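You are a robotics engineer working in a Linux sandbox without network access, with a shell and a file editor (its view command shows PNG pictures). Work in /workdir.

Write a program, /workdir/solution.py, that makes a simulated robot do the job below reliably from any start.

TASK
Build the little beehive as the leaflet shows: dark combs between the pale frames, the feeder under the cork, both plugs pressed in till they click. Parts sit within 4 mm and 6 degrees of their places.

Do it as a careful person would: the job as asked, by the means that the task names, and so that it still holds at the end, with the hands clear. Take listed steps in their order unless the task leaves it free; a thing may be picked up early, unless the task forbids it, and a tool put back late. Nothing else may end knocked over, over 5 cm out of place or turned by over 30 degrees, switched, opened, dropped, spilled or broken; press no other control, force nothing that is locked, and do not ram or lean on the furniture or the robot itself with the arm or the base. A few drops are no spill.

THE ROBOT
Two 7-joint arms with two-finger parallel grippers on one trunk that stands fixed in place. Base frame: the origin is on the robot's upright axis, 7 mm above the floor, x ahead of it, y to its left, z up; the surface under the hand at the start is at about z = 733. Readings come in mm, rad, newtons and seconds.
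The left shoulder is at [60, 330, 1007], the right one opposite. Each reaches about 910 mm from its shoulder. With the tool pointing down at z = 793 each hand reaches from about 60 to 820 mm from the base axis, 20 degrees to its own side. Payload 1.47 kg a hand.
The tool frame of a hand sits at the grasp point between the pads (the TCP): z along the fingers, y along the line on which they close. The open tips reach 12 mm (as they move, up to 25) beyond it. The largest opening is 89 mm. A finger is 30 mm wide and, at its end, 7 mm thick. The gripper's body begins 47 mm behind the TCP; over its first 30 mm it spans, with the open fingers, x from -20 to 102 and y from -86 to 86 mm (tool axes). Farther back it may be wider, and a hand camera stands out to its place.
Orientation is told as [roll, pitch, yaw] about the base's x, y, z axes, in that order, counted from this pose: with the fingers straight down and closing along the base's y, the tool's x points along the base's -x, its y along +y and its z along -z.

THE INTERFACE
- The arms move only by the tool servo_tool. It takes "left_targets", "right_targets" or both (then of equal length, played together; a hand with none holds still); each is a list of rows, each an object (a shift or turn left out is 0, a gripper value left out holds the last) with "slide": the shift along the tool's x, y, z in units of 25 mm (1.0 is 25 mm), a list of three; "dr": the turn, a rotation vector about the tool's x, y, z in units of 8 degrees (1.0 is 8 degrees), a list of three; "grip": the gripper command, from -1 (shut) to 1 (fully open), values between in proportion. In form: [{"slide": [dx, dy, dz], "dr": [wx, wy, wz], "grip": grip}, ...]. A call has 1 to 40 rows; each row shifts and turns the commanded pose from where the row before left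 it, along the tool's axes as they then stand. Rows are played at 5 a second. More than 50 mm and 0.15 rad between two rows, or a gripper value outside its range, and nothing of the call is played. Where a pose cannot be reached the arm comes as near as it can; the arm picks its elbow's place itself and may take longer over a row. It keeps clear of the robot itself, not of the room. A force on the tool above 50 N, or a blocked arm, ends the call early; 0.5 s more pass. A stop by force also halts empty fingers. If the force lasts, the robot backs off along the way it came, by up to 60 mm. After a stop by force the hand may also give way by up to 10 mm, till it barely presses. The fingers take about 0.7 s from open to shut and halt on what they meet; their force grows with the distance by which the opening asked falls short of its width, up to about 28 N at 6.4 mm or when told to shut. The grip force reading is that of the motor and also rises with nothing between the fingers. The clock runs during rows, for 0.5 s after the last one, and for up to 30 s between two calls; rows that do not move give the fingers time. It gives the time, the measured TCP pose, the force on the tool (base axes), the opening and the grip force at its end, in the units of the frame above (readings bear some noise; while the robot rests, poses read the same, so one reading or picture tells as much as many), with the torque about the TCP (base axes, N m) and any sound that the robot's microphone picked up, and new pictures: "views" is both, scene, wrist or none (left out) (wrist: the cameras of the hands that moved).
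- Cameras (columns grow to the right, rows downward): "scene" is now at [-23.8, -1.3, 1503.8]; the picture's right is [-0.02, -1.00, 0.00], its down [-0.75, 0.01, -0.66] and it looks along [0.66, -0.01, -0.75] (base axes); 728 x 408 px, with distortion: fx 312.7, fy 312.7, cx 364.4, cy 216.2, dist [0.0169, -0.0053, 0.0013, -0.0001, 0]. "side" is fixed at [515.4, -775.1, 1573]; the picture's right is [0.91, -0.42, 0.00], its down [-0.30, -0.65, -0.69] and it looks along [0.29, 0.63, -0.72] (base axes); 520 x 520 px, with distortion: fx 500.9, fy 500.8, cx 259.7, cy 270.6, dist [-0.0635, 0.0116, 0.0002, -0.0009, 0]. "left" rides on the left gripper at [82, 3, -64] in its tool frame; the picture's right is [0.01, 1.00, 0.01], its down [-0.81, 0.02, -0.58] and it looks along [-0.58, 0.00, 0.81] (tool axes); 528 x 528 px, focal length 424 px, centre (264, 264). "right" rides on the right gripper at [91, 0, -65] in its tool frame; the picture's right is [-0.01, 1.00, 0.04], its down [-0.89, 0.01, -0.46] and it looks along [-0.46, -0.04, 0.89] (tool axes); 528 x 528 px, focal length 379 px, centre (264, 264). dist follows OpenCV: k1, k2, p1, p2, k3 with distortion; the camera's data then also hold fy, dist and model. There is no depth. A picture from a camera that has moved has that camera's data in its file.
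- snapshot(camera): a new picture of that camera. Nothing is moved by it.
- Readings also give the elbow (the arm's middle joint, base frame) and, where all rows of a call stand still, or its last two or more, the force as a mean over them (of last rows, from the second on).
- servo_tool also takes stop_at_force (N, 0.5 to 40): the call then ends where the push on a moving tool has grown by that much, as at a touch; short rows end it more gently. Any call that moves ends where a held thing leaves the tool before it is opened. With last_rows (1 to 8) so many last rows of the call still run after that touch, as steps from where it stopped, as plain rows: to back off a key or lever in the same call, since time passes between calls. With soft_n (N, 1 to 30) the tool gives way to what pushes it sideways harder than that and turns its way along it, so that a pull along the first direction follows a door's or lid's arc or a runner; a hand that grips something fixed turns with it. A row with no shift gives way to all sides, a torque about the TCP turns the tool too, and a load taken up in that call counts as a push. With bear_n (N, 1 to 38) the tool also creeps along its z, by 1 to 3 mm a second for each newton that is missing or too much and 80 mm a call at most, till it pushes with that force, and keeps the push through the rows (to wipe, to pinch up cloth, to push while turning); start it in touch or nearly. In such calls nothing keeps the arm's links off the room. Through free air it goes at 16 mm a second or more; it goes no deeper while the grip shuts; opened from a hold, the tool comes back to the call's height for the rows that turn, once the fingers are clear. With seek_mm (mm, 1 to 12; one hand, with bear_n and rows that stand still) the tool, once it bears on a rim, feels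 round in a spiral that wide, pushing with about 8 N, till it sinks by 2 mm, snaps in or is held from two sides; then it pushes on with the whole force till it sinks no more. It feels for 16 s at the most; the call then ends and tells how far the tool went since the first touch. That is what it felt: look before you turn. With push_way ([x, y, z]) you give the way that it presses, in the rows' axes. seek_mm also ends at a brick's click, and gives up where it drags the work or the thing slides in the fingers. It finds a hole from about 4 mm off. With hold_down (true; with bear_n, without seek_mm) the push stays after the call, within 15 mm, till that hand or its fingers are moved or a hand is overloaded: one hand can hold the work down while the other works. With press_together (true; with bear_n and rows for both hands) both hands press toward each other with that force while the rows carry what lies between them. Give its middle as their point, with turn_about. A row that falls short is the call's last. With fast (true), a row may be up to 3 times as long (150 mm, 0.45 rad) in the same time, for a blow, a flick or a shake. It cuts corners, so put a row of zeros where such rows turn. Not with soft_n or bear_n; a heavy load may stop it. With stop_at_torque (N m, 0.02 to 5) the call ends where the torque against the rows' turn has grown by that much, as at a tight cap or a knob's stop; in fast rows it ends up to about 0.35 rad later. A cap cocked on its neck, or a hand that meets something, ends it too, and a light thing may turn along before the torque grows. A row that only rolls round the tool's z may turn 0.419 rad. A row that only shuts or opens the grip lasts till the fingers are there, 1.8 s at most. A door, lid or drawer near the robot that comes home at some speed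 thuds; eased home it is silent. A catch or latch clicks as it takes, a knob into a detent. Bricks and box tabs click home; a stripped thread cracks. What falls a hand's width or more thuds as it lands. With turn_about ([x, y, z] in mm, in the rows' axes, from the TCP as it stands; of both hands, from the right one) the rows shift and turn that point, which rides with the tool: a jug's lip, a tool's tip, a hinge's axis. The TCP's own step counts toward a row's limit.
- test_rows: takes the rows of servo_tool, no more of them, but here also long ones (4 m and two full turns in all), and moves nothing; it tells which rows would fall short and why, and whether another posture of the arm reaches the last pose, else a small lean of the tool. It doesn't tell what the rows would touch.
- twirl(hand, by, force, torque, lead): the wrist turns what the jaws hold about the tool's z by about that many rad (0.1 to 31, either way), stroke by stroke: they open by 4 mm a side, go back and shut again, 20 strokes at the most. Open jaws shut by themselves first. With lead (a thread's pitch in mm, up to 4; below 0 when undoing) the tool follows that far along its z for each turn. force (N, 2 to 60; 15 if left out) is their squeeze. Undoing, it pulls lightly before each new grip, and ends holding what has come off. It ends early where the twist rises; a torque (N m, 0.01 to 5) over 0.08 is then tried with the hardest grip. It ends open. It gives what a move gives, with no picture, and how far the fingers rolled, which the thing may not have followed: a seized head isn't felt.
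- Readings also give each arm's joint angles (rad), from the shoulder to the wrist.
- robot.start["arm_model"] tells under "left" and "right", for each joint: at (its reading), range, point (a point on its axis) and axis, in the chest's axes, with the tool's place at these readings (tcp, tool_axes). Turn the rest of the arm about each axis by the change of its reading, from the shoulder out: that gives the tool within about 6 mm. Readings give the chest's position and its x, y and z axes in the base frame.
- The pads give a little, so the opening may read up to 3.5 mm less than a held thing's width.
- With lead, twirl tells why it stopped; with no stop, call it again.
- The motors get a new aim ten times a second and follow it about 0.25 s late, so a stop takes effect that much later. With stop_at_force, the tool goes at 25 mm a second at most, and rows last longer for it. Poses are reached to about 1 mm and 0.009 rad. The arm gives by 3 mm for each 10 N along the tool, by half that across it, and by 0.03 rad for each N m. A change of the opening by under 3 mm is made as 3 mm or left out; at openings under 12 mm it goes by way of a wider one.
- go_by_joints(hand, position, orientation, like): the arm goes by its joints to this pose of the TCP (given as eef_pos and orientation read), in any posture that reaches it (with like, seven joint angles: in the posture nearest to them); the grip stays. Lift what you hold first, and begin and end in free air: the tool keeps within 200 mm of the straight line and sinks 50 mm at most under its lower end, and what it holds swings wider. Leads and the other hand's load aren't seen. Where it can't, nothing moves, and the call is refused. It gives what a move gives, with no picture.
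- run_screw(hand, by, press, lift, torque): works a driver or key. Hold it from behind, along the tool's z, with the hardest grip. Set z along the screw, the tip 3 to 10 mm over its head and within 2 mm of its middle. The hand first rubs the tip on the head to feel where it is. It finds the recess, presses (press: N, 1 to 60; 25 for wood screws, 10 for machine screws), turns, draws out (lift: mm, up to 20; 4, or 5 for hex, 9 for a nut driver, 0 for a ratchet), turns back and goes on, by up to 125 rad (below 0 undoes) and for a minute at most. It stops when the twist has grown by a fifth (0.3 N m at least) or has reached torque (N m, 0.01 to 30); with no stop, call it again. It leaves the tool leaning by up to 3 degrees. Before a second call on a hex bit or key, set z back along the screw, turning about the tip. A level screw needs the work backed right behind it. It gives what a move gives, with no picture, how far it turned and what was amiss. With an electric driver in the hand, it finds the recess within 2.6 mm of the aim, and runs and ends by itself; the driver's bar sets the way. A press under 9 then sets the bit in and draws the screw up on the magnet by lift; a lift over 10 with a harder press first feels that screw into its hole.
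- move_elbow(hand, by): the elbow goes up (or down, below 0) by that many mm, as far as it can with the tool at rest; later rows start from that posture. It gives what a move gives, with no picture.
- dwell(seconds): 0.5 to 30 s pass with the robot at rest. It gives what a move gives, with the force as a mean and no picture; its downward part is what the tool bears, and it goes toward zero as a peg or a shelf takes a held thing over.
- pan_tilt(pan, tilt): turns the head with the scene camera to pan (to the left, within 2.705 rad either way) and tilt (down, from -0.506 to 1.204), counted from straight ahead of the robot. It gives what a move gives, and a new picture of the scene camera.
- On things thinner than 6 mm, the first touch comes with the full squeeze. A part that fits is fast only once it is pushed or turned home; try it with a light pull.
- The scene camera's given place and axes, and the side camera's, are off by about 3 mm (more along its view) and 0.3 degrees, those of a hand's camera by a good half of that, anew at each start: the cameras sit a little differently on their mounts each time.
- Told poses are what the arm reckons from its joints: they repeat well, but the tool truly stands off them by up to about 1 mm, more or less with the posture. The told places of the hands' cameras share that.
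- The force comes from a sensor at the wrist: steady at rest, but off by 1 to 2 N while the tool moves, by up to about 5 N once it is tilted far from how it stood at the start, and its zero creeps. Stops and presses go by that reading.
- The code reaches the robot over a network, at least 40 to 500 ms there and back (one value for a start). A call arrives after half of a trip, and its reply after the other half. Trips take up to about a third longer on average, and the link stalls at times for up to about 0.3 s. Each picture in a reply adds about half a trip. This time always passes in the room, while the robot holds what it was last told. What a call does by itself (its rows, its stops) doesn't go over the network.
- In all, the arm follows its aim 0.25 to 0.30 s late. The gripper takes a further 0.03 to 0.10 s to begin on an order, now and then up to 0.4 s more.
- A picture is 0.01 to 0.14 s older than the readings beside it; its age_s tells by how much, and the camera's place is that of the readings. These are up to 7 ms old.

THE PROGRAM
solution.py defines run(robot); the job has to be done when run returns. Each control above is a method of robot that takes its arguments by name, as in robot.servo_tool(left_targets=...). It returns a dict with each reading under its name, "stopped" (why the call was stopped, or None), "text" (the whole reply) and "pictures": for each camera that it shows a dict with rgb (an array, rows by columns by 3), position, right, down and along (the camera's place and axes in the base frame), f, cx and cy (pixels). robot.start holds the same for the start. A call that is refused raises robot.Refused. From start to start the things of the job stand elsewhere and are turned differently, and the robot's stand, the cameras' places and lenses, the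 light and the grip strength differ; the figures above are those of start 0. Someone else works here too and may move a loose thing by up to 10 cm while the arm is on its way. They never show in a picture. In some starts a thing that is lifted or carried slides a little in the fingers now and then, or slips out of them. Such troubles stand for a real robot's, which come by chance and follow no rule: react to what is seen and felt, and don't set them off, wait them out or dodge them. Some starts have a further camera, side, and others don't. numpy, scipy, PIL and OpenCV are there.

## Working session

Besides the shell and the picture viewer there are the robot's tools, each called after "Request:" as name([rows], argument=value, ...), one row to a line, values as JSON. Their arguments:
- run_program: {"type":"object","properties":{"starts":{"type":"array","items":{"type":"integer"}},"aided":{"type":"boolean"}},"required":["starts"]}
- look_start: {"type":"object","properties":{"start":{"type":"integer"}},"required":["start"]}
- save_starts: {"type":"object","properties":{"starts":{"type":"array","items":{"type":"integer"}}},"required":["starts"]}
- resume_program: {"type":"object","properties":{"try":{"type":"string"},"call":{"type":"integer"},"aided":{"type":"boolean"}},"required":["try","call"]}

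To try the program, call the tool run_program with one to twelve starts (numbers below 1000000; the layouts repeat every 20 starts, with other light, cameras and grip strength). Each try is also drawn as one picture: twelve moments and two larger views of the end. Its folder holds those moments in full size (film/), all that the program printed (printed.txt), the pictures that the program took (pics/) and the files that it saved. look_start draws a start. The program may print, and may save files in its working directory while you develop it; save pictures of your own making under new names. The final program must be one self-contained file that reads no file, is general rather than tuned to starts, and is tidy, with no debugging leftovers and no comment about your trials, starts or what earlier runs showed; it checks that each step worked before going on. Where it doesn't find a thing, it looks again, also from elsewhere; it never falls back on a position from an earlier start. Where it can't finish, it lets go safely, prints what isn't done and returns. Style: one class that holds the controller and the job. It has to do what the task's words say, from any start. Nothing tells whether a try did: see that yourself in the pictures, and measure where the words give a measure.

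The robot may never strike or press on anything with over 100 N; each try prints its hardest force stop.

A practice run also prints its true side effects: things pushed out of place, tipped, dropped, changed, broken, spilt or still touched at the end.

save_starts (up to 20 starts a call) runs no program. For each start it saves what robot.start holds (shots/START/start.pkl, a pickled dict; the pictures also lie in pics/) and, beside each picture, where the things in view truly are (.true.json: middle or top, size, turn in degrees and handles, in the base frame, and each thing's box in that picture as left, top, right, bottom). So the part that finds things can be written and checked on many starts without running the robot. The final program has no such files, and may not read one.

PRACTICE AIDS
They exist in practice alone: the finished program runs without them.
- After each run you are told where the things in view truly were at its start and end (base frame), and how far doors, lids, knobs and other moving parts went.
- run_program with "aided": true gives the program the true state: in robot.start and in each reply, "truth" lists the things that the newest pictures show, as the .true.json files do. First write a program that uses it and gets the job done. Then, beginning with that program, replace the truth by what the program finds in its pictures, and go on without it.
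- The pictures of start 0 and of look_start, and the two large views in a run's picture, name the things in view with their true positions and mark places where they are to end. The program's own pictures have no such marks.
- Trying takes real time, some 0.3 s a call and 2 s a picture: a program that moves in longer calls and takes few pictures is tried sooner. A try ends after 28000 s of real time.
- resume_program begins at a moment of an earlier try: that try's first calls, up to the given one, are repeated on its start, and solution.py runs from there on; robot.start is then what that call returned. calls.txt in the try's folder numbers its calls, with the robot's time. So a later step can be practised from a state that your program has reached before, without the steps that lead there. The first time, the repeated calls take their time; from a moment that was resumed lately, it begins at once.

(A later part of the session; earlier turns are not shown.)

```bash
cd /workdir; cat src/40_vision.py src/50_builder.py src/55_seeing.py
```

```text
# ---------------------------------------------------------------- pictures

def make_view(picture):
    """A picture as brightness and two colour contrasts, on a log scale, with its camera's stated pose."""
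    stated = shift(*picture["position"])
    axes = np.transpose([picture["right"], picture["down"], picture["along"]])
    stated[:3, :3] = Rotation.from_matrix(axes).as_matrix()
    mix = np.float32([[1 / 3, 1 / 3, 1 / 3], [1.4, -1.4, 0], [0.5, 0.5, -1]])
    image = cv2.GaussianBlur(np.log(picture["rgb"] + np.float32(20)) @ mix.T, (0, 0), 0.6)
    return SimpleNamespace(image=image, stated=stated, pose=stated, f=picture["f"],
                           centre=np.array([picture["cx"], picture["cy"]]) - 0.5)


def project(view, points):
    """Pixels of points given in the camera's axes."""
    return points[..., :2] / np.maximum(points[..., 2:], 1.0) * view.f + view.centre


def in_picture(view, pixels, border=4):
    return ((pixels > border) & (pixels < np.array(view.image.shape[1::-1]) - border)).all(axis=-1)


def sample(view, pixels):
    return cv2.remap(view.image, np.float32(pixels), None, cv2.INTER_CUBIC, borderMode=cv2.BORDER_REPLICATE)


def colours_at(views, points):
    """The middling colour of each point over the views that show it."""
    pixels = [project(view, apply(inverse(view.pose), points)) for view in views]
    colours = np.array([sample(view, where[None])[0] for view, where in zip(views, pixels)])
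    seen = np.array([in_picture(view, where) & unhidden(view.pose[:3, 3], points, [view.fingers])
                     for view, where in zip(views, pixels)])
    return np.ma.median(np.ma.array(colours, mask=np.repeat(~seen[..., None], 3, axis=2)), axis=0).filled(np.nan)


def visible_edges(view, form, to_camera, solids):
    """The pieces of a shape's edges and outlines that the camera can see."""
    edges = edges_from(form, np.linalg.inv(to_camera)[:3, 3])
    edges = edges[in_picture(view, project(view, apply(to_camera, edges[:, :3])))]
    return edges[unhidden(view.pose[:3, 3], apply(view.pose @ to_camera, edges[:, :3]), solids)]


def trace(view, edges, to_camera):
    """For edge pieces: their pixels, their extents and normals in the picture, and how far they
    move along the normal for a change of each entry of the matrix to_camera."""
    points = apply(to_camera, edges[:, :3])
    pixels = project(view, points)
    along = project(view, apply(to_camera, edges[:, :3] + edges[:, 3:])) - pixels
    length = norm(along)[:, None] + 1e-9
    normals = along[:, ::-1] * [1, -1] / length
    pull = np.c_[normals * view.f, -np.sum(normals * (pixels - view.centre), axis=1)] / points[:, 2:]
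    slopes = pull[:, :, None] * np.c_[edges[:, :3], np.ones(len(edges))][:, None, :]
    return pixels, along * np.minimum(1, 10 / length), normals, slopes.reshape(-1, 12)


def edge_peaks(view, pixels, along, normals, reach):
    """Edges across each piece, in half pixels out to `reach`: their strengths (0 to 1) and exact offsets."""
    steps = np.arange(-2 * reach - 2, 2 * reach + 3, dtype=np.float32) / 2
    across = np.float32(pixels[:, None] + normals[:, None] * steps[:, None])
    colours = sum(sample(view, across + np.float32(share * along[:, None])) for share in (-0.375, -0.125, 0.125, 0.375))
    slope = norm(colours[:, 2:] - colours[:, :-2]) / 4
    before, here, after = slope[:, :-2], slope[:, 1:-1], slope[:, 2:]
    strengths = np.where((here > before) & (here >= after), here ** 2 / (here ** 2 + 0.035 ** 2), 0)
    offsets = steps[2:-2] + 0.25 * (after - before) / np.maximum(2 * here - before - after, 1e-6)
    return strengths, offsets


def best_shift(strengths, slopes, reach):
    """Searches at random, ever more finely, for the parameters that put most pieces on edges."""
    random = np.random.default_rng(0)
    chosen = random.permutation(len(slopes))[:500]
    strengths, slopes = strengths[chosen], np.float32(slopes[chosen])
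    count = slopes.shape[1]
    guesses = np.vstack([np.zeros(count), random.normal(size=(1500, count)) * random.uniform(0.2, 1.4, (1500, 1))])
    for blur in np.geomspace(max(reach / 8, 1.2), 0.8, 5):
        soft = strengths
        for k in range(int(5 * blur)):
            soft = np.maximum(soft, cv2.dilate(soft, np.ones((1, 3))) * np.float32(np.exp(-(2 * k + 1) / (8 * blur ** 2))))
        columns = np.clip(2 * (np.float32(guesses) @ slopes.T + reach) + 0.5, 0, 4 * reach).astype(np.int32)
        scores = soft[np.arange(len(soft)), columns].mean(axis=1) - 0.004 * norm(guesses) ** 2
        best = guesses[np.argsort(-scores)[:25]]
        spread = np.linalg.cholesky(np.linalg.inv(2 * count * slopes.T @ slopes / len(slopes) / blur ** 2 + 8 * np.eye(count)))
        guesses = np.vstack([best, np.repeat(best, 30, axis=0) + random.normal(size=(750, count)) @ spread.T])
    return best[0]


def fit(sights, place, count, reaches=(60, 8, 3, 3)):
    """Fits `count` parameters, each in units of its expected spread, to the edges in pictures.

    A sight is a view, a shape and the solids that may hide it; place(parameters) gives each
    sight's matrix from shape to camera. The result's quality is the share of the pieces that lie on
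    edges; weakest is that share for the direction of change that the edges bear out least.
    """
    values = np.zeros(count)
    for reach in reaches:
        matrices = np.array(place(values))
        changes = np.stack([np.array(place(values + 1e-3 * unit)) - matrices for unit in np.eye(count)], axis=-1)
        traces = []
        for index, ((view, form, solids), matrix) in enumerate(zip(sights, matrices)):
            edges = visible_edges(view, form, matrix, solids)
            if len(edges):
                *where, slopes = trace(view, edges, matrix)
                traces.append((index, view, where, slopes @ changes[index, :3].reshape(12, count) * 1e3))
        if not traces:
            return SimpleNamespace(values=values, pieces=0.0, quality=0.0, weakest=0.0)
        slopes = np.vstack([item[3] for item in traces])
        reach = int(min(reach, 3 + 2.2 * np.percentile(norm(slopes), 90)))
        strengths, offsets = np.hstack([edge_peaks(view, *where, reach) for _, view, where, _ in traces])
        sizes = np.minimum(1, np.concatenate([norm(item[2][1]) for item in traces]) / 1.5)
        strengths = strengths * np.float32(sizes[:, None])
        searched = reach > 3 and count <= 8
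        step = best_shift(strengths, slopes, reach) if searched else np.zeros(count)
        rows = np.arange(len(slopes))
        for width in np.geomspace(1 if searched else reach / 3, 0.5, 6):
            misses = offsets - (slopes @ step)[:, None]
            merits = strengths / (1 + (misses / (2 * width)) ** 2) ** 2
            nearest = merits.argmax(axis=1)
            weights, misses = merits[rows, nearest], misses[rows, nearest]
            normal = slopes.T @ (slopes * weights[:, None]) + np.eye(count)
            step = step + np.linalg.solve(normal, slopes.T @ (weights * misses) - values - step)
        values = values + step
    ideal = slopes.T @ (slopes * sizes[:, None]) + np.eye(count)
    return SimpleNamespace(values=values, pieces=sizes.sum(), quality=weights.sum() / (sizes.sum() + 8),
                           weakest=np.linalg.eigvals(np.linalg.solve(ideal, normal)).real.min())


def is_sure(result, weakest=0.2):
    return result.quality > 0.36 and result.weakest > weakest


# ---------------------------------------------------------------- maps of the table

# Poses of the left hand that show its half of the table: x, y, z, heading and lean.
SURVEY = ((520, 300, 1040, -110, -5), (600, 60, 1040, -60, 0), (450, 150, 1200, 0, 30), (660, 110, 1210, 0, 32),
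          (680, 400, 1210, 0, 32), (700, 300, 1040, 0, 60), (620, 420, 1040, 80, 0), (430, 480, 1200, 10, 30))
CELL = 4.0
GRID = np.stack(np.meshgrid(100 + CELL * np.arange(288), -800 + CELL * np.arange(400), indexing="ij"), axis=-1)


def edge_map(views, height):
    """The pictures' edges cast on a level plane, as complex numbers with twice their direction."""
    total, seen = 0, 0.7
    for view in views:
        if not hasattr(view, "rays"):
            dx, dy = (cv2.Sobel(view.image, cv2.CV_32F, k, 1 - k) / 8 for k in (1, 0))
            rows, columns = np.nonzero(cv2.Canny(np.int16(2000 * dx), np.int16(2000 * dy), 30, 70, L2gradient=True))
            double = np.sum((dx[rows, columns] + 1j * dy[rows, columns]) ** 2, axis=1)
            pixels = np.c_[columns, rows] - view.centre
            along = np.c_[-np.sin(np.angle(double) / 2), np.cos(np.angle(double) / 2)]
            view.rays = np.insert([pixels, pixels + along], 2, view.f, axis=2)
            view.strengths = np.abs(double) / (np.abs(double) + 0.035 ** 2)
        rays = view.rays @ view.pose[:3, :3].T
        eye = view.pose[:3, 3]
        start, end = (eye[:2] - GRID[0, 0] + rays[..., :2] * (height - eye[2]) / np.minimum(rays[..., 2:], -1)) / CELL
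        piece = (end - start) @ [1, 1j]
        cells = np.round(start).astype(int)
        inside = ((cells >= 0) & (cells < GRID.shape[:2])).all(axis=1)
        field = np.zeros(GRID.shape[:2], np.complex64)
        np.add.at(field, tuple(cells[inside].T), (view.strengths * piece ** 2 / np.abs(piece))[inside])
        field = cv2.GaussianBlur(field.view(np.float32).reshape(GRID.shape), (0, 0), 0.9) @ np.complex64([1, 1j])
        total = total + field / np.maximum(np.abs(field), 0.3)
        coarse = apply(inverse(view.pose), np.insert(GRID[::4, ::4], 2, height, axis=2))
        seen = seen + in_picture(view, project(view, coarse))
    return total / np.kron(seen, np.ones((4, 4)))


def likely_places(maps, edges, yaws):
    """Where level edge pieces match the edge maps: rows of x, y, yaw and score, the best first.

    maps(height) gives the Fourier transform of the edge map at a height over the table.
    """
    edges = edges[np.abs(edges[:, 5]) < 0.3 * norm(edges[:, 3:])]
    levels = 3 * np.round(edges[:, 2] / 3)
    pieces = edges[:, 3] + 1j * edges[:, 4]
    weights = pieces ** 2 / np.abs(pieces) / np.abs(pieces).sum()
    found = []
    for yaw in yaws:
        cells = np.round(apply(turn(z=yaw), edges[:, :3])[:, :2] / CELL).astype(int)
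        product = 0
        for level in np.unique(levels):
            template = np.zeros(GRID.shape[:2], np.complex64)
            np.add.at(template, tuple(cells[levels == level].T), weights[levels == level] * np.exp(2j * yaw))
            product = product + maps(level) * np.conj(fft.fft2(template))
        scores = np.float32(fft.ifft2(product).real)
        peaks = (scores == cv2.dilate(scores, np.ones((5, 5)))) & (scores >= 0.3 * scores.max())
        found.append(np.c_[GRID[peaks], np.full(peaks.sum(), yaw), scores[peaks]])
    found = np.vstack(found)
    return found[np.argsort(-found[:, 3])[:20000]]


def edges_from_above(form, rest):
    """The pieces of a resting shape that a view from above shows, in the axes of the table."""
    edges = edges_from(form, apply(inverse(rest), [0, 0, 600]))
    return np.c_[apply(rest, edges[:, :3]), edges[:, 3:] @ rest[:3, :3].T]


# ---------------------------------------------------------------- the controller and the job

class HiveBuilder:
    def __init__(self, robot):
        self.robot = robot
        self.reading = robot.start
        self.arms = {hand: make_arm(robot.start["arm_model"][hand], np.array(robot.start["chest position"]))
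                     for hand in HANDS}
        self.mounts = {hand: shift(88, 0, -65) @ turn(y=-0.55) @ turn(z=np.pi / 2) for hand in HANDS}
        self.mount_errors = {hand: np.eye(4) for hand in HANDS}
        self.aims = {hand: self.tool(hand) for hand in HANDS}
        self.table, self.scale = 740.0, 0.965
        self.parts = {}
        self.table_edge = None
        self.built = ["floor"]
        self.held = None
        self.busy = "right"
        self.clicked = self.troubled = False

    # ------------------------------------------------------------ readings

    def tool(self, hand):
        pose = shift(*self.reading[hand + "_eef_pos"])
        pose[:3, :3] = Rotation.from_euler("xyz", self.reading[hand + "_orientation"]).as_matrix()
        return pose @ TOOL_DOWN

    def joints(self, hand):
        return np.array(self.reading[hand + "_joint angles"])

    def gap(self, hand):
        return self.reading[hand + "_finger_gap"]

    def force(self, hand):
        return np.array(self.reading[hand + "_ft_force"])

    # ------------------------------------------------------------ seeing

    def picture(self, hand):
        view = make_view(self.robot.snapshot(camera=hand)["pictures"][hand])
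        view.hand, view.tool, view.pose = hand, self.tool(hand), view.stated @ self.mount_errors[hand]
        view.fingers = view.tool, finger_boxes(self.gap(hand)) + [[-1.5], [1.5]]
        self.mounts[hand] = inverse(view.tool) @ view.pose
        return view

    def sized(self, pose):
        """A pose with nominal lengths, brought to the kit's scale."""
        return shift(*(self.scale - 1) * pose[:3, 3]) @ pose

    def add_part(self, name, pose=None):
        kind = name.split()[0]
        self.parts[name] = SimpleNamespace(name=name, kind=kind, pose=pose, form=resized(SHAPES[kind], self.scale))
        return self.parts[name]

    def others(self, *parts):
        return [other for other in self.parts.values()
                if other.pose is not None and not any(other is part for part in parts)]

    def solids(self, *skip):
        return [(other.pose, other.form.boxes) for other in self.others(*skip)]

    def match(self, part, views, guess, spread, pivot=None):
        """Fits a part's pose near a guess. The spread is in mm and degrees, along the pivot's axes."""
        if pivot is None:
            pivot = shift(*apply(guess, bounds(part.form.boxes).mean(axis=0)))
        ways = np.diag(np.multiply(spread, [1, 1, 1, DEG, DEG, DEG]))[np.flatnonzero(spread)]
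        solids = self.solids(part)
        before, after = np.array([inverse(view.pose) @ pivot for view in views]), inverse(pivot) @ guess
        result = fit([(view, part.form, solids + [view.fingers]) for view in views],
                     lambda values: before @ twist(values @ ways) @ after, len(ways))
        result.pose = pivot @ twist(result.values @ ways) @ after
        result.merit = (result.quality - 0.3) * result.pieces
        return result

    def edge_maps(self, views):
        return functools.cache(lambda height: fft.fft2(np.complex64(edge_map(views, self.table + height))))

    def candidates(self, part, views, maps, rest, count):
        """The poses, with their scores, at which a part resting in a certain way may lie."""
        symmetry = part.form.symmetry
        yaws = np.arange(0, 360 / symmetry, 3) * DEG if symmetry else [0]
        places = likely_places(maps, edges_from_above(part.form, rest), yaws)
        if part.kind in TINTS:
            top = apply(rest, bounds(part.form.boxes))[:, 2].max()
            middles = np.c_[places[:, :2], np.full(len(places), self.table + 0.75 * top)]
            places = places[TINTS[part.kind](*colours_at(views, middles).T[1:])]
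        found = []
        while len(places) and len(found) < count:
            x, y, yaw, score = places[0]
            places = places[(norm(places[:, :2] - [x, y]) > 14) | (np.abs(wrap(places[:, 2] - yaw)) > 0.2)]
            pose = flat(x, y, self.table, yaw) @ rest
            if all(separation(pose, part.form.boxes, other.pose, other.form.boxes)[0] > -4.5
                   for other in self.others(part) if other.kind != "holder"):
                found.append((pose, score))
        return found

    def find(self, part, views, maps, rests=(np.eye(4),), count=4):
        """The best match of a part anywhere on the table."""
        return max((self.match(part, views, pose, (3, 3, 1, 0, 0, 2 * bool(part.form.symmetry)))
                    for rest in rests for pose, _ in self.candidates(part, views, maps, rest, count)),
                   key=lambda result: result.quality, default=None)

    def calibrate_on_fingers(self, views):
        """Corrects where each camera sits on its hand by where it sees the fingers."""
        for hand in HANDS:
            own = [view for view in views if view.hand == hand]
            result = fit([(view, finger_marks(), []) for view in own],
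                         lambda values: [inverse(view.stated @ shift(*3 * values)) @ view.tool for view in own], 3)
            self.mount_errors[hand] = shift(*3 * result.values * is_sure(result))
            for view in own:
                view.pose = view.stated @ self.mount_errors[hand]

    def calibrate(self, views):
        """Fits the cameras' mounts, the table's height and the kit's scale together with the parts' places."""
        parts = self.others()

        def state(values):
            errors = {hand: self.mount_errors[hand] @ twist(six * [3, 3, 4, 0.004, 0.004, 0.004])
                      for hand, six in zip(HANDS, values[2:14].reshape(2, 6))}
            table = self.table + 5 * values[0]
            poses = [flat(*part.pose[:2, 3] + 3 * change[:2], table, yaw_of(part.pose) + change[2] * DEG)
                     for part, change in zip(parts, values[14:].reshape(-1, 3))]
            return table, self.scale + 0.01 * values[1], errors, poses

        def place(values):
            _, scale, errors, poses = state(values)
            cameras = np.array([inverse(view.stated @ errors[view.hand]) for view in views])
            return np.vstack([cameras @ np.array([view.tool for view in views])]
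                             + [cameras @ pose @ np.diag([scale, scale, scale, 1]) for pose in poses])

        sights = [(view, finger_marks(), []) for view in views]
        sights += [(view, SHAPES[part.kind], self.solids(part) + [view.fingers]) for part in parts for view in views]
        result = fit(sights, place, 14 + 3 * len(parts), (9, 6, 4, 3, 3))
        self.table, self.scale, self.mount_errors, poses = state(result.values)
        for part, pose in zip(parts, poses):
            self.add_part(part.name, pose)
        for view in views:
            view.pose = view.stated @ self.mount_errors[view.hand]

    def find_table(self, views):
        """A first measure of the table's height and the kit's scale, from the roof."""
        found = []
        for self.table, self.scale in itertools.product(range(716, 770, 12), (0.92, 0.965, 1.01)):
            roof = self.add_part("roof")
            for pose, score in self.candidates(roof, views, self.edge_maps(views), np.eye(4), 1):
                found.append((score, self.scale, pose))
        _, scale, pose = max(found, key=lambda item: item[0])
        cameras = np.array([inverse(view.pose) @ pose for view in views])
        spread = np.array([3, 3, 5, 1.5 * DEG])
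        values = fit([(view, SHAPES["roof"], [view.fingers]) for view in views], lambda values: cameras
                     @ flat(*values[:4] * spread) @ np.diag([scale + 0.02 * values[4]] * 3 + [1]), 5).values
        self.table, self.scale = pose[2, 3] + values[2] * spread[2], scale + 0.02 * values[4]

    def map_table(self, views):
        """Finds the table's outline by its colour, and the leaflet that leans on it by its whiteness."""
        points = np.insert(GRID[::2, ::2], 2, self.table, axis=2)
        colours = colours_at(views, points.reshape(-1, 3)).reshape(points.shape)
        near = np.min([distance(points, part.pose, bounds(part.form.boxes)[None]) for part in self.others()], axis=0)
        usual = np.nanmedian(colours[(near > 20) & (near < 100)], axis=0)
        colours[near < 8] = usual
        alike = np.uint8(norm((colours - usual)[..., 1:]) < 0.4 * norm(usual[1:]))
        patches, _ = cv2.findContours(cv2.morphologyEx(alike, cv2.MORPH_OPEN, np.ones((5, 5))),
                                      cv2.RETR_EXTERNAL, cv2.CHAIN_APPROX_NONE)
        corners = cv2.convexHull(max(patches, key=cv2.contourArea))[:, 0]
        self.table_edge = np.float32(points[corners[:, 1], corners[:, 0], :2])

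        whiteness = colours[..., 0] - norm(colours[..., 1:]) - usual[0] + norm(usual[1:])
        whiteness = np.clip(np.nan_to_num(whiteness, nan=1.0), 0.3, 0.8)
        inland = self.inland(points) > 90
        around = np.insert(GRID[:162:2, :162:2] - GRID[80, 80], 2, 0, axis=2)
        found = []
        for yaw in np.arange(-24, 25, 2) * DEG:
            x, y, _ = np.moveaxis(apply(turn(z=-yaw), around), -1, 0)
            weights = np.where(np.abs(y) < 206, np.sign(x), -1) * (np.abs(x - 20) < 60) * (np.abs(y) < 290)
            scores = np.where(inland, cv2.filter2D(whiteness, -1, weights), -np.inf)
            found.append((scores.max(), flat(*points.reshape(-1, 3)[scores.argmax()], yaw) @ turn(y=-60 * DEG)))
        self.add_part("leaflet", max(found, key=lambda item: item[0])[1]).form = SHAPES["leaflet"]

    def inland(self, points):
        """How far points lie inside the table's outline."""
        normals = (np.roll(self.table_edge, -1, axis=0) - self.table_edge)[:, ::-1] * [1, -1]
        normals *= np.sign(np.sum(normals * (self.table_edge.mean(axis=0) - self.table_edge)))
        return np.min((points[..., :2] @ normals.T - np.sum(normals * self.table_edge, axis=1)) / norm(normals), axis=-1)

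    def turn_about(self, part, views):
        """Turns a nearly symmetric part half round if the views favour that. Gives how plain the choice is."""
        results = [self.match(part, views, part.pose @ turn(z=yaw), (1, 1, 0, 0, 0, 0.3)) for yaw in (0, np.pi)]
        part.pose = max(results, key=lambda result: result.merit).pose
        return abs(results[0].merit - results[1].merit)

    def sort_frames(self, views):
        """Names what hangs in the rack by the colour of its top bar."""
        seats = [self.parts["rack"].pose @ self.sized(seat) for seat in RACK_SEATS]
        spots = self.scale * np.array([(x, y, FRAME_TOP) for x in (-3, 3) for y in (-52, -49, -25, 25, 49, 52)])
        light, red, _ = np.transpose([np.nanmean(colours_at(views, apply(seat, spots)), axis=0) for seat in seats])
        paleness = np.where(red == red.min(), np.inf, light - red)
        for index, name in zip(np.argsort(paleness), ("dark 1", "dark 2", "dark 3", "pale 1", "pale 2", "feeder")):
            self.add_part(name, seats[index])

    def take_stock(self, views):
        """Finds everything on the table in the views. Gives the name of a thing that it misses, if any."""
        self.parts = {}
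        self.calibrate_on_fingers(views)
        self.find_table(views)
        for names, least in ((("roof", "crown", "floor", "body", "full_rack"), 0.27), (("slide", "plug", "cork"), 0.36)):
            maps = self.edge_maps(views)
            for name in names:
                result = self.find(self.add_part(name), views, maps)
                if result is None or result.quality < least:
                    return name
                self.parts[name].pose = result.pose
            if "full_rack" in names:
                self.calibrate(views)
                self.add_part("rack", self.parts.pop("full_rack").pose)
                self.sort_frames(views)
        slide = self.parts["slide"].pose
        self.add_part("holder", flat(*slide[:2, 3], self.table, yaw_of(slide)))
        for name in ("floor", "body", "crown", "holder"):
            self.parts[name].facing = self.turn_about(self.parts[name], views)
        self.map_table(views)
        return None

    def survey(self, hands=HANDS):
        views = []
        for hand in hands:
            side = 1 if hand == "left" else -1
            for x, y, z, heading, lean in SURVEY:
                tool = shift(x, side * y, z) @ pointing(side * heading * DEG, lean * DEG)
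                self.travel(hand, postures(self.arms[hand], tool)[0][0])
                views.append(self.picture(hand))
        return views

    def look(self, hand, points, span, count=2):
        """Takes pictures of some points from `count` directions, from about `span` away."""
        if self.gap(hand) < 80:
            self.set_gap(hand, 89)
        solids = self.solids()
        options, views = [], []
        for heading, lean, far in itertools.product(range(0, 360, 30), (0, 20, 45, 62), (1, 1.25, 1.6)):
            tool = pointing(heading * DEG, lean * DEG)
            tool[:3, 3] = points.mean(axis=0) - apply(tool @ self.mounts[hand], [0, -0.06 * span * far, span * far])
            joints, costs = postures(self.arms[hand], tool)
            if len(joints) and self.clearance(hand, joints[0], 89)[0] > 35:
                camera = tool @ self.mounts[hand]
                cost = costs[0] + 3 * far - 4 * unhidden(camera[:3, 3], points, solids).mean()
                options.append(SimpleNamespace(joints=joints[0], along=camera[:3, 2], cost=cost))
        while options and len(views) < count:
            options.sort(key=lambda option: option.cost + 0.3 * norm(option.joints - self.joints(hand))
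                         + sum(8 * max(option.along @ view.pose[:3, 2] - 0.65, 0) for view in views))
            self.travel(hand, options.pop(0).joints)
            views.append(self.picture(hand))
        if not views:
            raise RuntimeError("no camera could be brought to look")
        return views

    def look_at(self, part, hand=None, count=2):
        points = apply(part.pose, edges_from(part.form, apply(inverse(part.pose), part.pose[:3, 3] + [0, 0, 600]))[:, :3])
        points = points[points[:, 2] > points[:, 2].max() - 30]
        if hand is None:
            hand = min(HANDS, key=lambda hand: norm(points.mean(axis=0) - self.arms[hand].shoulder)
                       - 120 * (hand == self.busy))
        return self.look(hand, points, 150 + 0.5 * norm(np.ptp(points, axis=0)), count)

    def shift_part(self, part, pose):
        """Notes a new pose of a part. What is built moves as one."""
        change = pose @ inverse(part.pose)
        for other in [self.parts[name] for name in self.built] if part.name in self.built else [part]:
            other.pose = change @ other.pose

    def track(self, part, views, spread):
        """Corrects a part's pose if the views show it about there."""
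        result = self.match(part, views, part.pose, spread)
        if is_sure(result):
            self.shift_part(part, result.pose)
        return is_sure(result)

    def locate(self, part, hand=None):
        """Measures where a part lies, and searches for it if it has gone from where it was."""
        spread = (4, 4, 0, 0, 0, 2) if part.form.symmetry else (4, 4, 0.5, 5, 5, 0)
        if self.track(part, self.look_at(part, hand), spread):
            return
        hand = self.busy
        for wide in (lambda: self.look(hand, np.array([[*part.pose[:2, 3], self.table]]), 420, 4), self.survey):
            views = wide()
            result = self.find(part, views, self.edge_maps(views))
            if result and is_sure(result):
                self.shift_part(part, result.pose)
                if self.track(part, self.look_at(part), spread):
                    return
        raise RuntimeError(f"the {part.name} was not found")
```

```bash
cd /workdir; cat src/60_moving.py src/65_planning.py
```

```text
    # ------------------------------------------------------------ keeping clear

    def room(self, poses, boxes, skip=()):
        """For each pose of a solid, how far it stays from the things on the table, up to 50 mm."""
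        room = np.full(len(poses), 50.0)
        for other in self.others(*skip):
            near = separation(poses, bounds(boxes)[None], other.pose, bounds(other.form.boxes)[None]) < room
            if near.any():
                room[near] = np.minimum(room[near], separation(poses[near], boxes, other.pose, other.form.boxes))
        return room

    def clearance(self, hand, joints, gap, skip=(), load=None):
        """For rows of joint angles, how far the arm, its gripper and its load stay from everything."""
        tools, balls = forward(self.arms[hand], joints)
        skip = (*skip, load.part) if load else skip
        fixed = np.array([[(170, -2000, 0), (2000, 2000, self.table)], [(-200, -230, 0), (125, 230, 1700)]])
        solids = [(other.pose, bounds(other.form.boxes)[None]) for other in self.others(*skip)]
        rooms = [np.min(distance(balls, *solid) - ARM_BALLS, axis=1) for solid in solids + [(np.eye(4), fixed[:1])]]
        moving = [(tools, gripper_boxes(gap, self.mounts[hand][:3, 3]))]
        for poses, boxes in moving + ([(tools @ load.pose, load.part.form.boxes)] if load else []):
            rooms += [self.room(poses, boxes, skip), separation(poses, boxes, np.eye(4), fixed)]
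        return np.min(rooms, axis=0)

    def routes(self, hand, goal):
        """Yields ways through joint space to a posture that keep clear, the shortest first."""
        arm, start = self.arms[hand], self.joints(hand)

        def raised(joints):
            tool = forward(arm, joints)[0][0]
            inward = (arm.shoulder - tool[:3, 3])[:2]
            found = [[], [joints - [0, 0.2, 0, 0, 0, 0.2, 0]]]
            for back, up in ((0, 70), (20, 140), (60, 110), (120, 170), (60, 240)):
                options, costs = postures(arm, shift(*inward * back / norm(inward), up) @ tool)
                if len(options):
                    found.append([options[np.argmin(norm(options - joints) + 0.2 * costs)]])
            return found

        def keeps_clear(stops):
            path = np.vstack([np.linspace(a, b, 3 + int(np.abs(b - a).max() / 0.035)) for a, b in zip(stops, stops[1:])])
            places = forward(arm, path)[0][:, :3, 3]
            room = self.clearance(hand, path, self.gap(hand), load=self.held)
            needed = [min(room[end] - 2, 0.6 * room[end]) + 0.1 * norm(places - places[end]) for end in (0, -1)]
            return np.all(room >= np.minimum(np.min(needed, axis=0), 28))

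        ways = []
        for first, last in itertools.product(raised(start), raised(goal)):
            middle = (([start] + first)[-1] + (last + [goal])[0]) / 2
            folded = np.r_[middle[0], 0.1, 0, 1.55, 0, 1.45, middle[6]]
            ways += [np.array([start, *first, *via, *last, goal]) for via in ([], [(middle + folded) / 2], [folded])]
        ways.sort(key=lambda stops: np.sum(norm(np.diff(stops, axis=0) * [1.5, 2, 1, 1, 0.7, 0.7, 0.3]) + 0.15))
        return (stops[1:] for stops in ways if keeps_clear(stops))

    def low_path(self, goal):
        """Tool poses that carry the held part to a posture steadily and no higher than needed; or None."""
        held = self.held
        arm, joints = self.arms[held.hand], self.joints(held.hand)
        start, (middle, end) = self.aims[held.hand], forward(arm, [(joints + goal) / 2, goal])[0]
        halfway = between(start, end, 0.5)
        if apart(halfway, middle)[1] > np.pi / 2:
            halfway[:2, :3] *= -1
        moving = ((np.eye(4), gripper_boxes(held.width, self.mounts[held.hand][:3, 3])),
                  (held.pose, bounds(held.part.form.boxes)[None]))
        levels, found = min(start[2, 3], end[2, 3]) + np.arange(0, 330, 15), []
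        for bow in (0, 1, 2):
            via = shift(*bow * (middle - halfway)[:2, 3]) @ halfway
            path = np.array([start, *steps_between(start, via, 26), *steps_between(via, end, 26)])
            ladder = np.repeat([path], len(levels), axis=0)
            ladder[..., 2, 3] = levels[:, None]
            room = np.min([self.room(ladder.reshape(-1, 4, 4) @ pose, boxes, [held.part]) for pose, boxes in moving], 0)
            tight = room.reshape(len(levels), -1) < 22
            heights = np.max(np.where(tight, levels[:, None] + 15, levels[0]), axis=0)
            heights[[0, -1]] = path[[0, -1], 2, 3]
            order = np.arange(len(path))
            path[:, 2, 3] = np.max(heights - 18 * np.abs(order - order[:, None]), axis=1)
            path = [*steps_between(start, path[0], 20), *path[1:], *steps_between(path[-1], end, 20)]
            angles = follow(arm, joints, path)
            if (np.all(np.abs(angles - arm.limits.mean(axis=1)) < np.ptp(arm.limits, axis=1) / 2 - 0.08)
                    and np.abs(np.diff(angles, axis=0)).max() < 0.3
                    and np.abs(forward(arm, angles)[0] - path).max() < 2
                    and self.clearance(held.hand, angles, held.width, load=held).min() > 3):
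                found.append((np.sum(heights - levels[0] + 100), path))
        return min(found, key=lambda item: item[0], default=(0, None))[1]

    def stance(self, hand, tool, gap, away, skip=(), margin=3.0):
        """The posture from which a hand comes straight to a pose from `away` off it, with its cost; or None."""
        low, costs = postures(self.arms[hand], tool)
        high, high_costs = postures(self.arms[hand], shift(*away) @ tool) if len(low) else ((), ())
        if not len(high):
            return None
        totals = (costs[:, None] + high_costs) / 2 + np.sum((low[:, None] - high)[..., ::2] ** 2, axis=2)
        i, j = np.unravel_index(totals.argmin(), totals.shape)
        room = self.clearance(hand, [low[i], high[j]], gap, skip).min()
        if room < margin:
            return None
        return SimpleNamespace(joints=high[j], cost=totals[i, j] + 3 / (1 + room - margin))

    # ------------------------------------------------------------ moving

    def note(self, reply, hand, aim):
        """Takes in the reply to a move, after which the hand is told to be at `aim`."""
        self.reading = reply
        self.aims[hand] = self.tool(hand) if reply["stopped"] or aim is None else aim
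        self.clicked |= any(sound in str(reply.get("heard")) for sound in ("snap", "click"))
        if self.held and self.gap(hand) < 0.55 * self.held.width:
            lost, self.held = self.held.part, None
            raise RuntimeError(f"the {lost.name} slipped out of the fingers")
        return reply["stopped"]

    def servo(self, hand, rows, aim, **options):
        return self.note(self.robot.servo_tool(**{hand + "_targets": rows}, **options), hand, aim)

    def sweep(self, hand, poses, **options):
        """Moves the tool through poses, one a row. Gives why it stopped early, if it did."""
        changes = inverse([self.aims[hand], *poses[:-1]]) @ poses
        rows = [dict(slide=(change[:3, 3] / 25).tolist(), dr=(rotvec(change) / (8 * DEG)).tolist())
                for change in changes]
        for first in range(0, len(rows), 40):
            stopped = self.servo(hand, rows[first:first + 40], poses[:first + 40][-1], **options)
            if stopped:
                return stopped
        return None

    def glide(self, hand, target, step=20.0, **options):
        """Moves the tool on a straight line, by `step` mm a row."""
        return self.sweep(hand, steps_between(self.aims[hand], target, step), **options)

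    def reach(self, hand, target, step=20.0, **options):
        """Glides through free air and makes up for what the arm sags or falls short."""
        before = self.force(hand)
        for _ in range(2):
            stopped = self.glide(hand, target, step, **options)
            length, angle = apart(self.tool(hand), target)
            if stopped and length > 2.5:
                raise RuntimeError("the hand met something on its way")
            if stopped or length < 1.4 and angle < 0.009 or norm(self.force(hand) - before) > 2.5:
                return
            self.aims[hand] = self.tool(hand)
        if length > 4 or angle > 0.03:
            raise RuntimeError("the arm fell short of its aim")

    def bear(self, hand, force, poses=None, **options):
        """Presses straight down, while going through some poses or else giving way to all sides."""
        if poses is None:
            poses, options = [self.aims[hand]] * 12, dict(options, soft_n=2)
        self.sweep(hand, poses, bear_n=force, push_way=(-self.aims[hand][2, :3]).tolist(), **options)
        self.aims[hand] = self.tool(hand)

    def set_gap(self, hand, gap):
        grip = float(np.clip(gap / 44.5 - 1, -1, 1))
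        self.servo(hand, [dict(grip=grip)] * 2, self.aims[hand])

    def travel(self, hand, goal, gap=None):
        """Takes an arm to a posture, after parking the other one."""
        if self.busy not in (None, hand):
            self.park(self.busy)
        self.busy = hand
        if gap is not None:
            self.set_gap(hand, gap)
        for attempt in range(6):
            stops = next(itertools.islice(self.routes(hand, goal), attempt ** 2, None), ())
            try:
                for joints in stops:
                    tool = forward(self.arms[hand], joints)[0][0]
                    angles = Rotation.from_matrix((tool @ TOOL_DOWN)[:3, :3]).as_euler("xyz")
                    if self.note(self.robot.go_by_joints(hand=hand, position=tool[:3, 3].tolist(),
                                                         orientation=angles.tolist(), like=joints.tolist()), hand, tool):
                        raise RuntimeError("the arm was stopped on its way")
            except self.robot.Refused:
                continue
            if len(stops):
                return
        raise RuntimeError("the arm found no free way")

    def park(self, hand):
        side = 1 if hand == "left" else -1
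        self.travel(hand, postures(self.arms[hand], shift(250, side * 600, 1100) @ pointing(side * 50 * DEG))[0][0])
        self.busy = None

    # ------------------------------------------------------------ choosing grips and places

    def seat(self, part):
        base, place = STEPS[part.name]
        return self.parts[base].pose @ self.sized(place)

    def grips(self, part):
        return [(hand, grip) for grip in grips_for(part.kind, self.scale) for hand in HANDS
                if separation(grip.tool, gripper_boxes(grip.opening, self.mounts[hand][:3, 3]),
                              np.eye(4), part.form.boxes)[0] > 0]

    def touches(self, part):
        """The ways to set the shut fingers on the middle of a part, as it lies now."""
        corners = apply(part.pose, corners_of(part.form.boxes))
        point = (*corners.mean(axis=0)[:2], corners[:, 2].max())
        touches = [pinch(point, heading, lean, 0, 0, 0, lean / 10)
                   for heading in range(0, 360, 30) for lean in (0, 20, 35, 50, 62)]
        for touch in touches:
            touch.tool = inverse(part.pose) @ touch.tool
        return list(itertools.product(HANDS, touches))

    def picks(self, part, pose, grips):
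        """The ways to take a part from a pose, the best first."""
        stances = [(hand, grip, self.stance(hand, pose @ grip.tool, grip.opening, (0, 0, RISE[part.kind]), [part], 1.0))
                   for hand, grip in grips]
        return sorted((SimpleNamespace(hand=hand, grip=grip, joints=stance.joints, cost=stance.cost + grip.cost)
                       for hand, grip, stance in stances if stance), key=lambda pick: pick.cost)

    def hang_height(self, part, tool, width):
        """How far over its seat a frame is let go, since only the fingers' thin ends fit beside it."""
        return (part.kind in FRAMES) * (FRAME_TOP * self.scale - apply(tool, [0, 0, tip_of(width) - 8.5])[2])

    def put(self, part, hand, grip, goal, joints=None):
        """The best way to set a part on a goal, in any of the turns in which it looks the same; or None."""
        stances, away = [], goal[:3, :3] @ [0, -30 * (part.kind == "slide"), 0] + [0, 0, RISE[part.kind]]
        goal = shift(z=self.hang_height(part, grip.tool, grip.width)) @ goal
        for yaw in np.linspace(0, 2 * np.pi, part.form.symmetry or 12, endpoint=False):
            stance = self.stance(hand, goal @ turn(z=yaw) @ grip.tool, grip.width, away, [part], -2.5)
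            if stance:
                stance.cost += 0 if joints is None else 0.25 * norm(stance.joints - joints)
                stances.append(SimpleNamespace(yaw=yaw, **vars(stance)))
        return min(stances, key=lambda stance: stance.cost, default=None)

    def free_places(self, part, poses, margin):
        """Those of some poses in which a part lies on the table, clear of all else."""
        box = bounds(part.form.boxes)
        corners = np.insert(corners_of(part.form.boxes), 3, 1, axis=1)
        poses = poses[self.inland(corners @ poses.transpose(0, 2, 1)).min(axis=1) > 25]
        return poses[self.room(poses, box[None], [part]) > margin]

    def plan(self, part):
        """How to take a part, and where to set it down for a new grip if it can't go straight to its seat."""
        grips, seat = self.grips(part), self.seat(part)
        picks = self.picks(part, part.pose, grips)
        if not picks:
            return None, None
        direct = [(pick.cost + pick.grip.cost + put.cost, pick) for pick in picks[:30]
                  if (put := self.put(part, pick.hand, pick.grip, seat, pick.joints))]
        cost, best = min(direct, key=lambda item: item[0], default=(np.inf, None))
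        choice = best, None
        if cost > picks[0].cost + 5:
            finals = sorted(((put.cost, hand, grip) for hand, grip in grips
                             if grip.cost < 2 and (put := self.put(part, hand, grip, seat))),
                            key=lambda item: item[0] + 2 * item[2].cost)[:6]
            spots = np.array([flat(x, y, self.table, yaw * DEG) for x in range(340, 640, 30)
                              for y in range(-540, 541, 45) for yaw in range(0, 360, 30)])
            spots = self.free_places(part, spots, 35)
            spots = spots[np.argsort(norm(spots[:, :2, 3] - part.pose[:2, 3]) + norm(spots[:, :2, 3] - seat[:2, 3]))]
            for pick, spot in itertools.product(picks[:3], spots[:100]):
                put = pick.cost + 4 < cost and self.put(part, pick.hand, pick.grip, spot, pick.joints)
                for final_cost, *final in finals if put and pick.cost + put.cost + 4 < cost else ():
                    for again in self.picks(part, spot, [final]):
                        total = pick.cost + put.cost + again.cost + again.grip.cost + final_cost + 4
                        if total < cost:
                            cost, choice = total, (pick, spot)
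        return choice

    def way_to_site(self):
        """Poses through which the floor can slide to where both hands work at ease; none if it lies there."""
        floor = self.parts["floor"]
        box = bounds(floor.form.boxes)[None]

        def unease(poses):
            middles = (poses @ self.sized(STEPS["body"][1]))[:, :2, 3]
            stretch = np.max([norm(middles - arm.shoulder[:2]) for arm in self.arms.values()], axis=0)
            crowding = 50 - self.room(poses, box + [[0, 0, 0], [0, 0, 150]], [floor])
            return (np.maximum(stretch - 530, 0) + np.maximum(430 - middles[:, 0], 0) + crowding ** 2 / 15
                    + 0.1 * norm(poses[:, :2, 3] - floor.pose[:2, 3]))

        here = unease(floor.pose[None])[0]
        sites = np.array([flat(x, y, self.table, yaw_of(floor.pose))
                          for x in range(360, 660, 15) for y in range(-150, 151, 15)])
        sites = self.free_places(floor, sites, 10)
        least = min(10, self.room(floor.pose[None], box, [floor])[0] - 0.5)
        for cost, site in sorted(zip(unease(sites), sites), key=lambda item: item[0]):
            if cost > here - 45:
                break
            middle = between(floor.pose, site, 0.5)
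            for far, angle in [(0, 0), *itertools.product((30, 60), np.arange(8) * np.pi / 4)]:
                stops = [floor.pose, shift(far * np.cos(angle), far * np.sin(angle)) @ middle, site]
                path = [between(a, b, share) for a, b in zip(stops, stops[1:]) for share in np.linspace(0, 1, 12)]
                if self.room(np.array(path), box, [floor]).min() > least:
                    return stops[1:]
        return []
```

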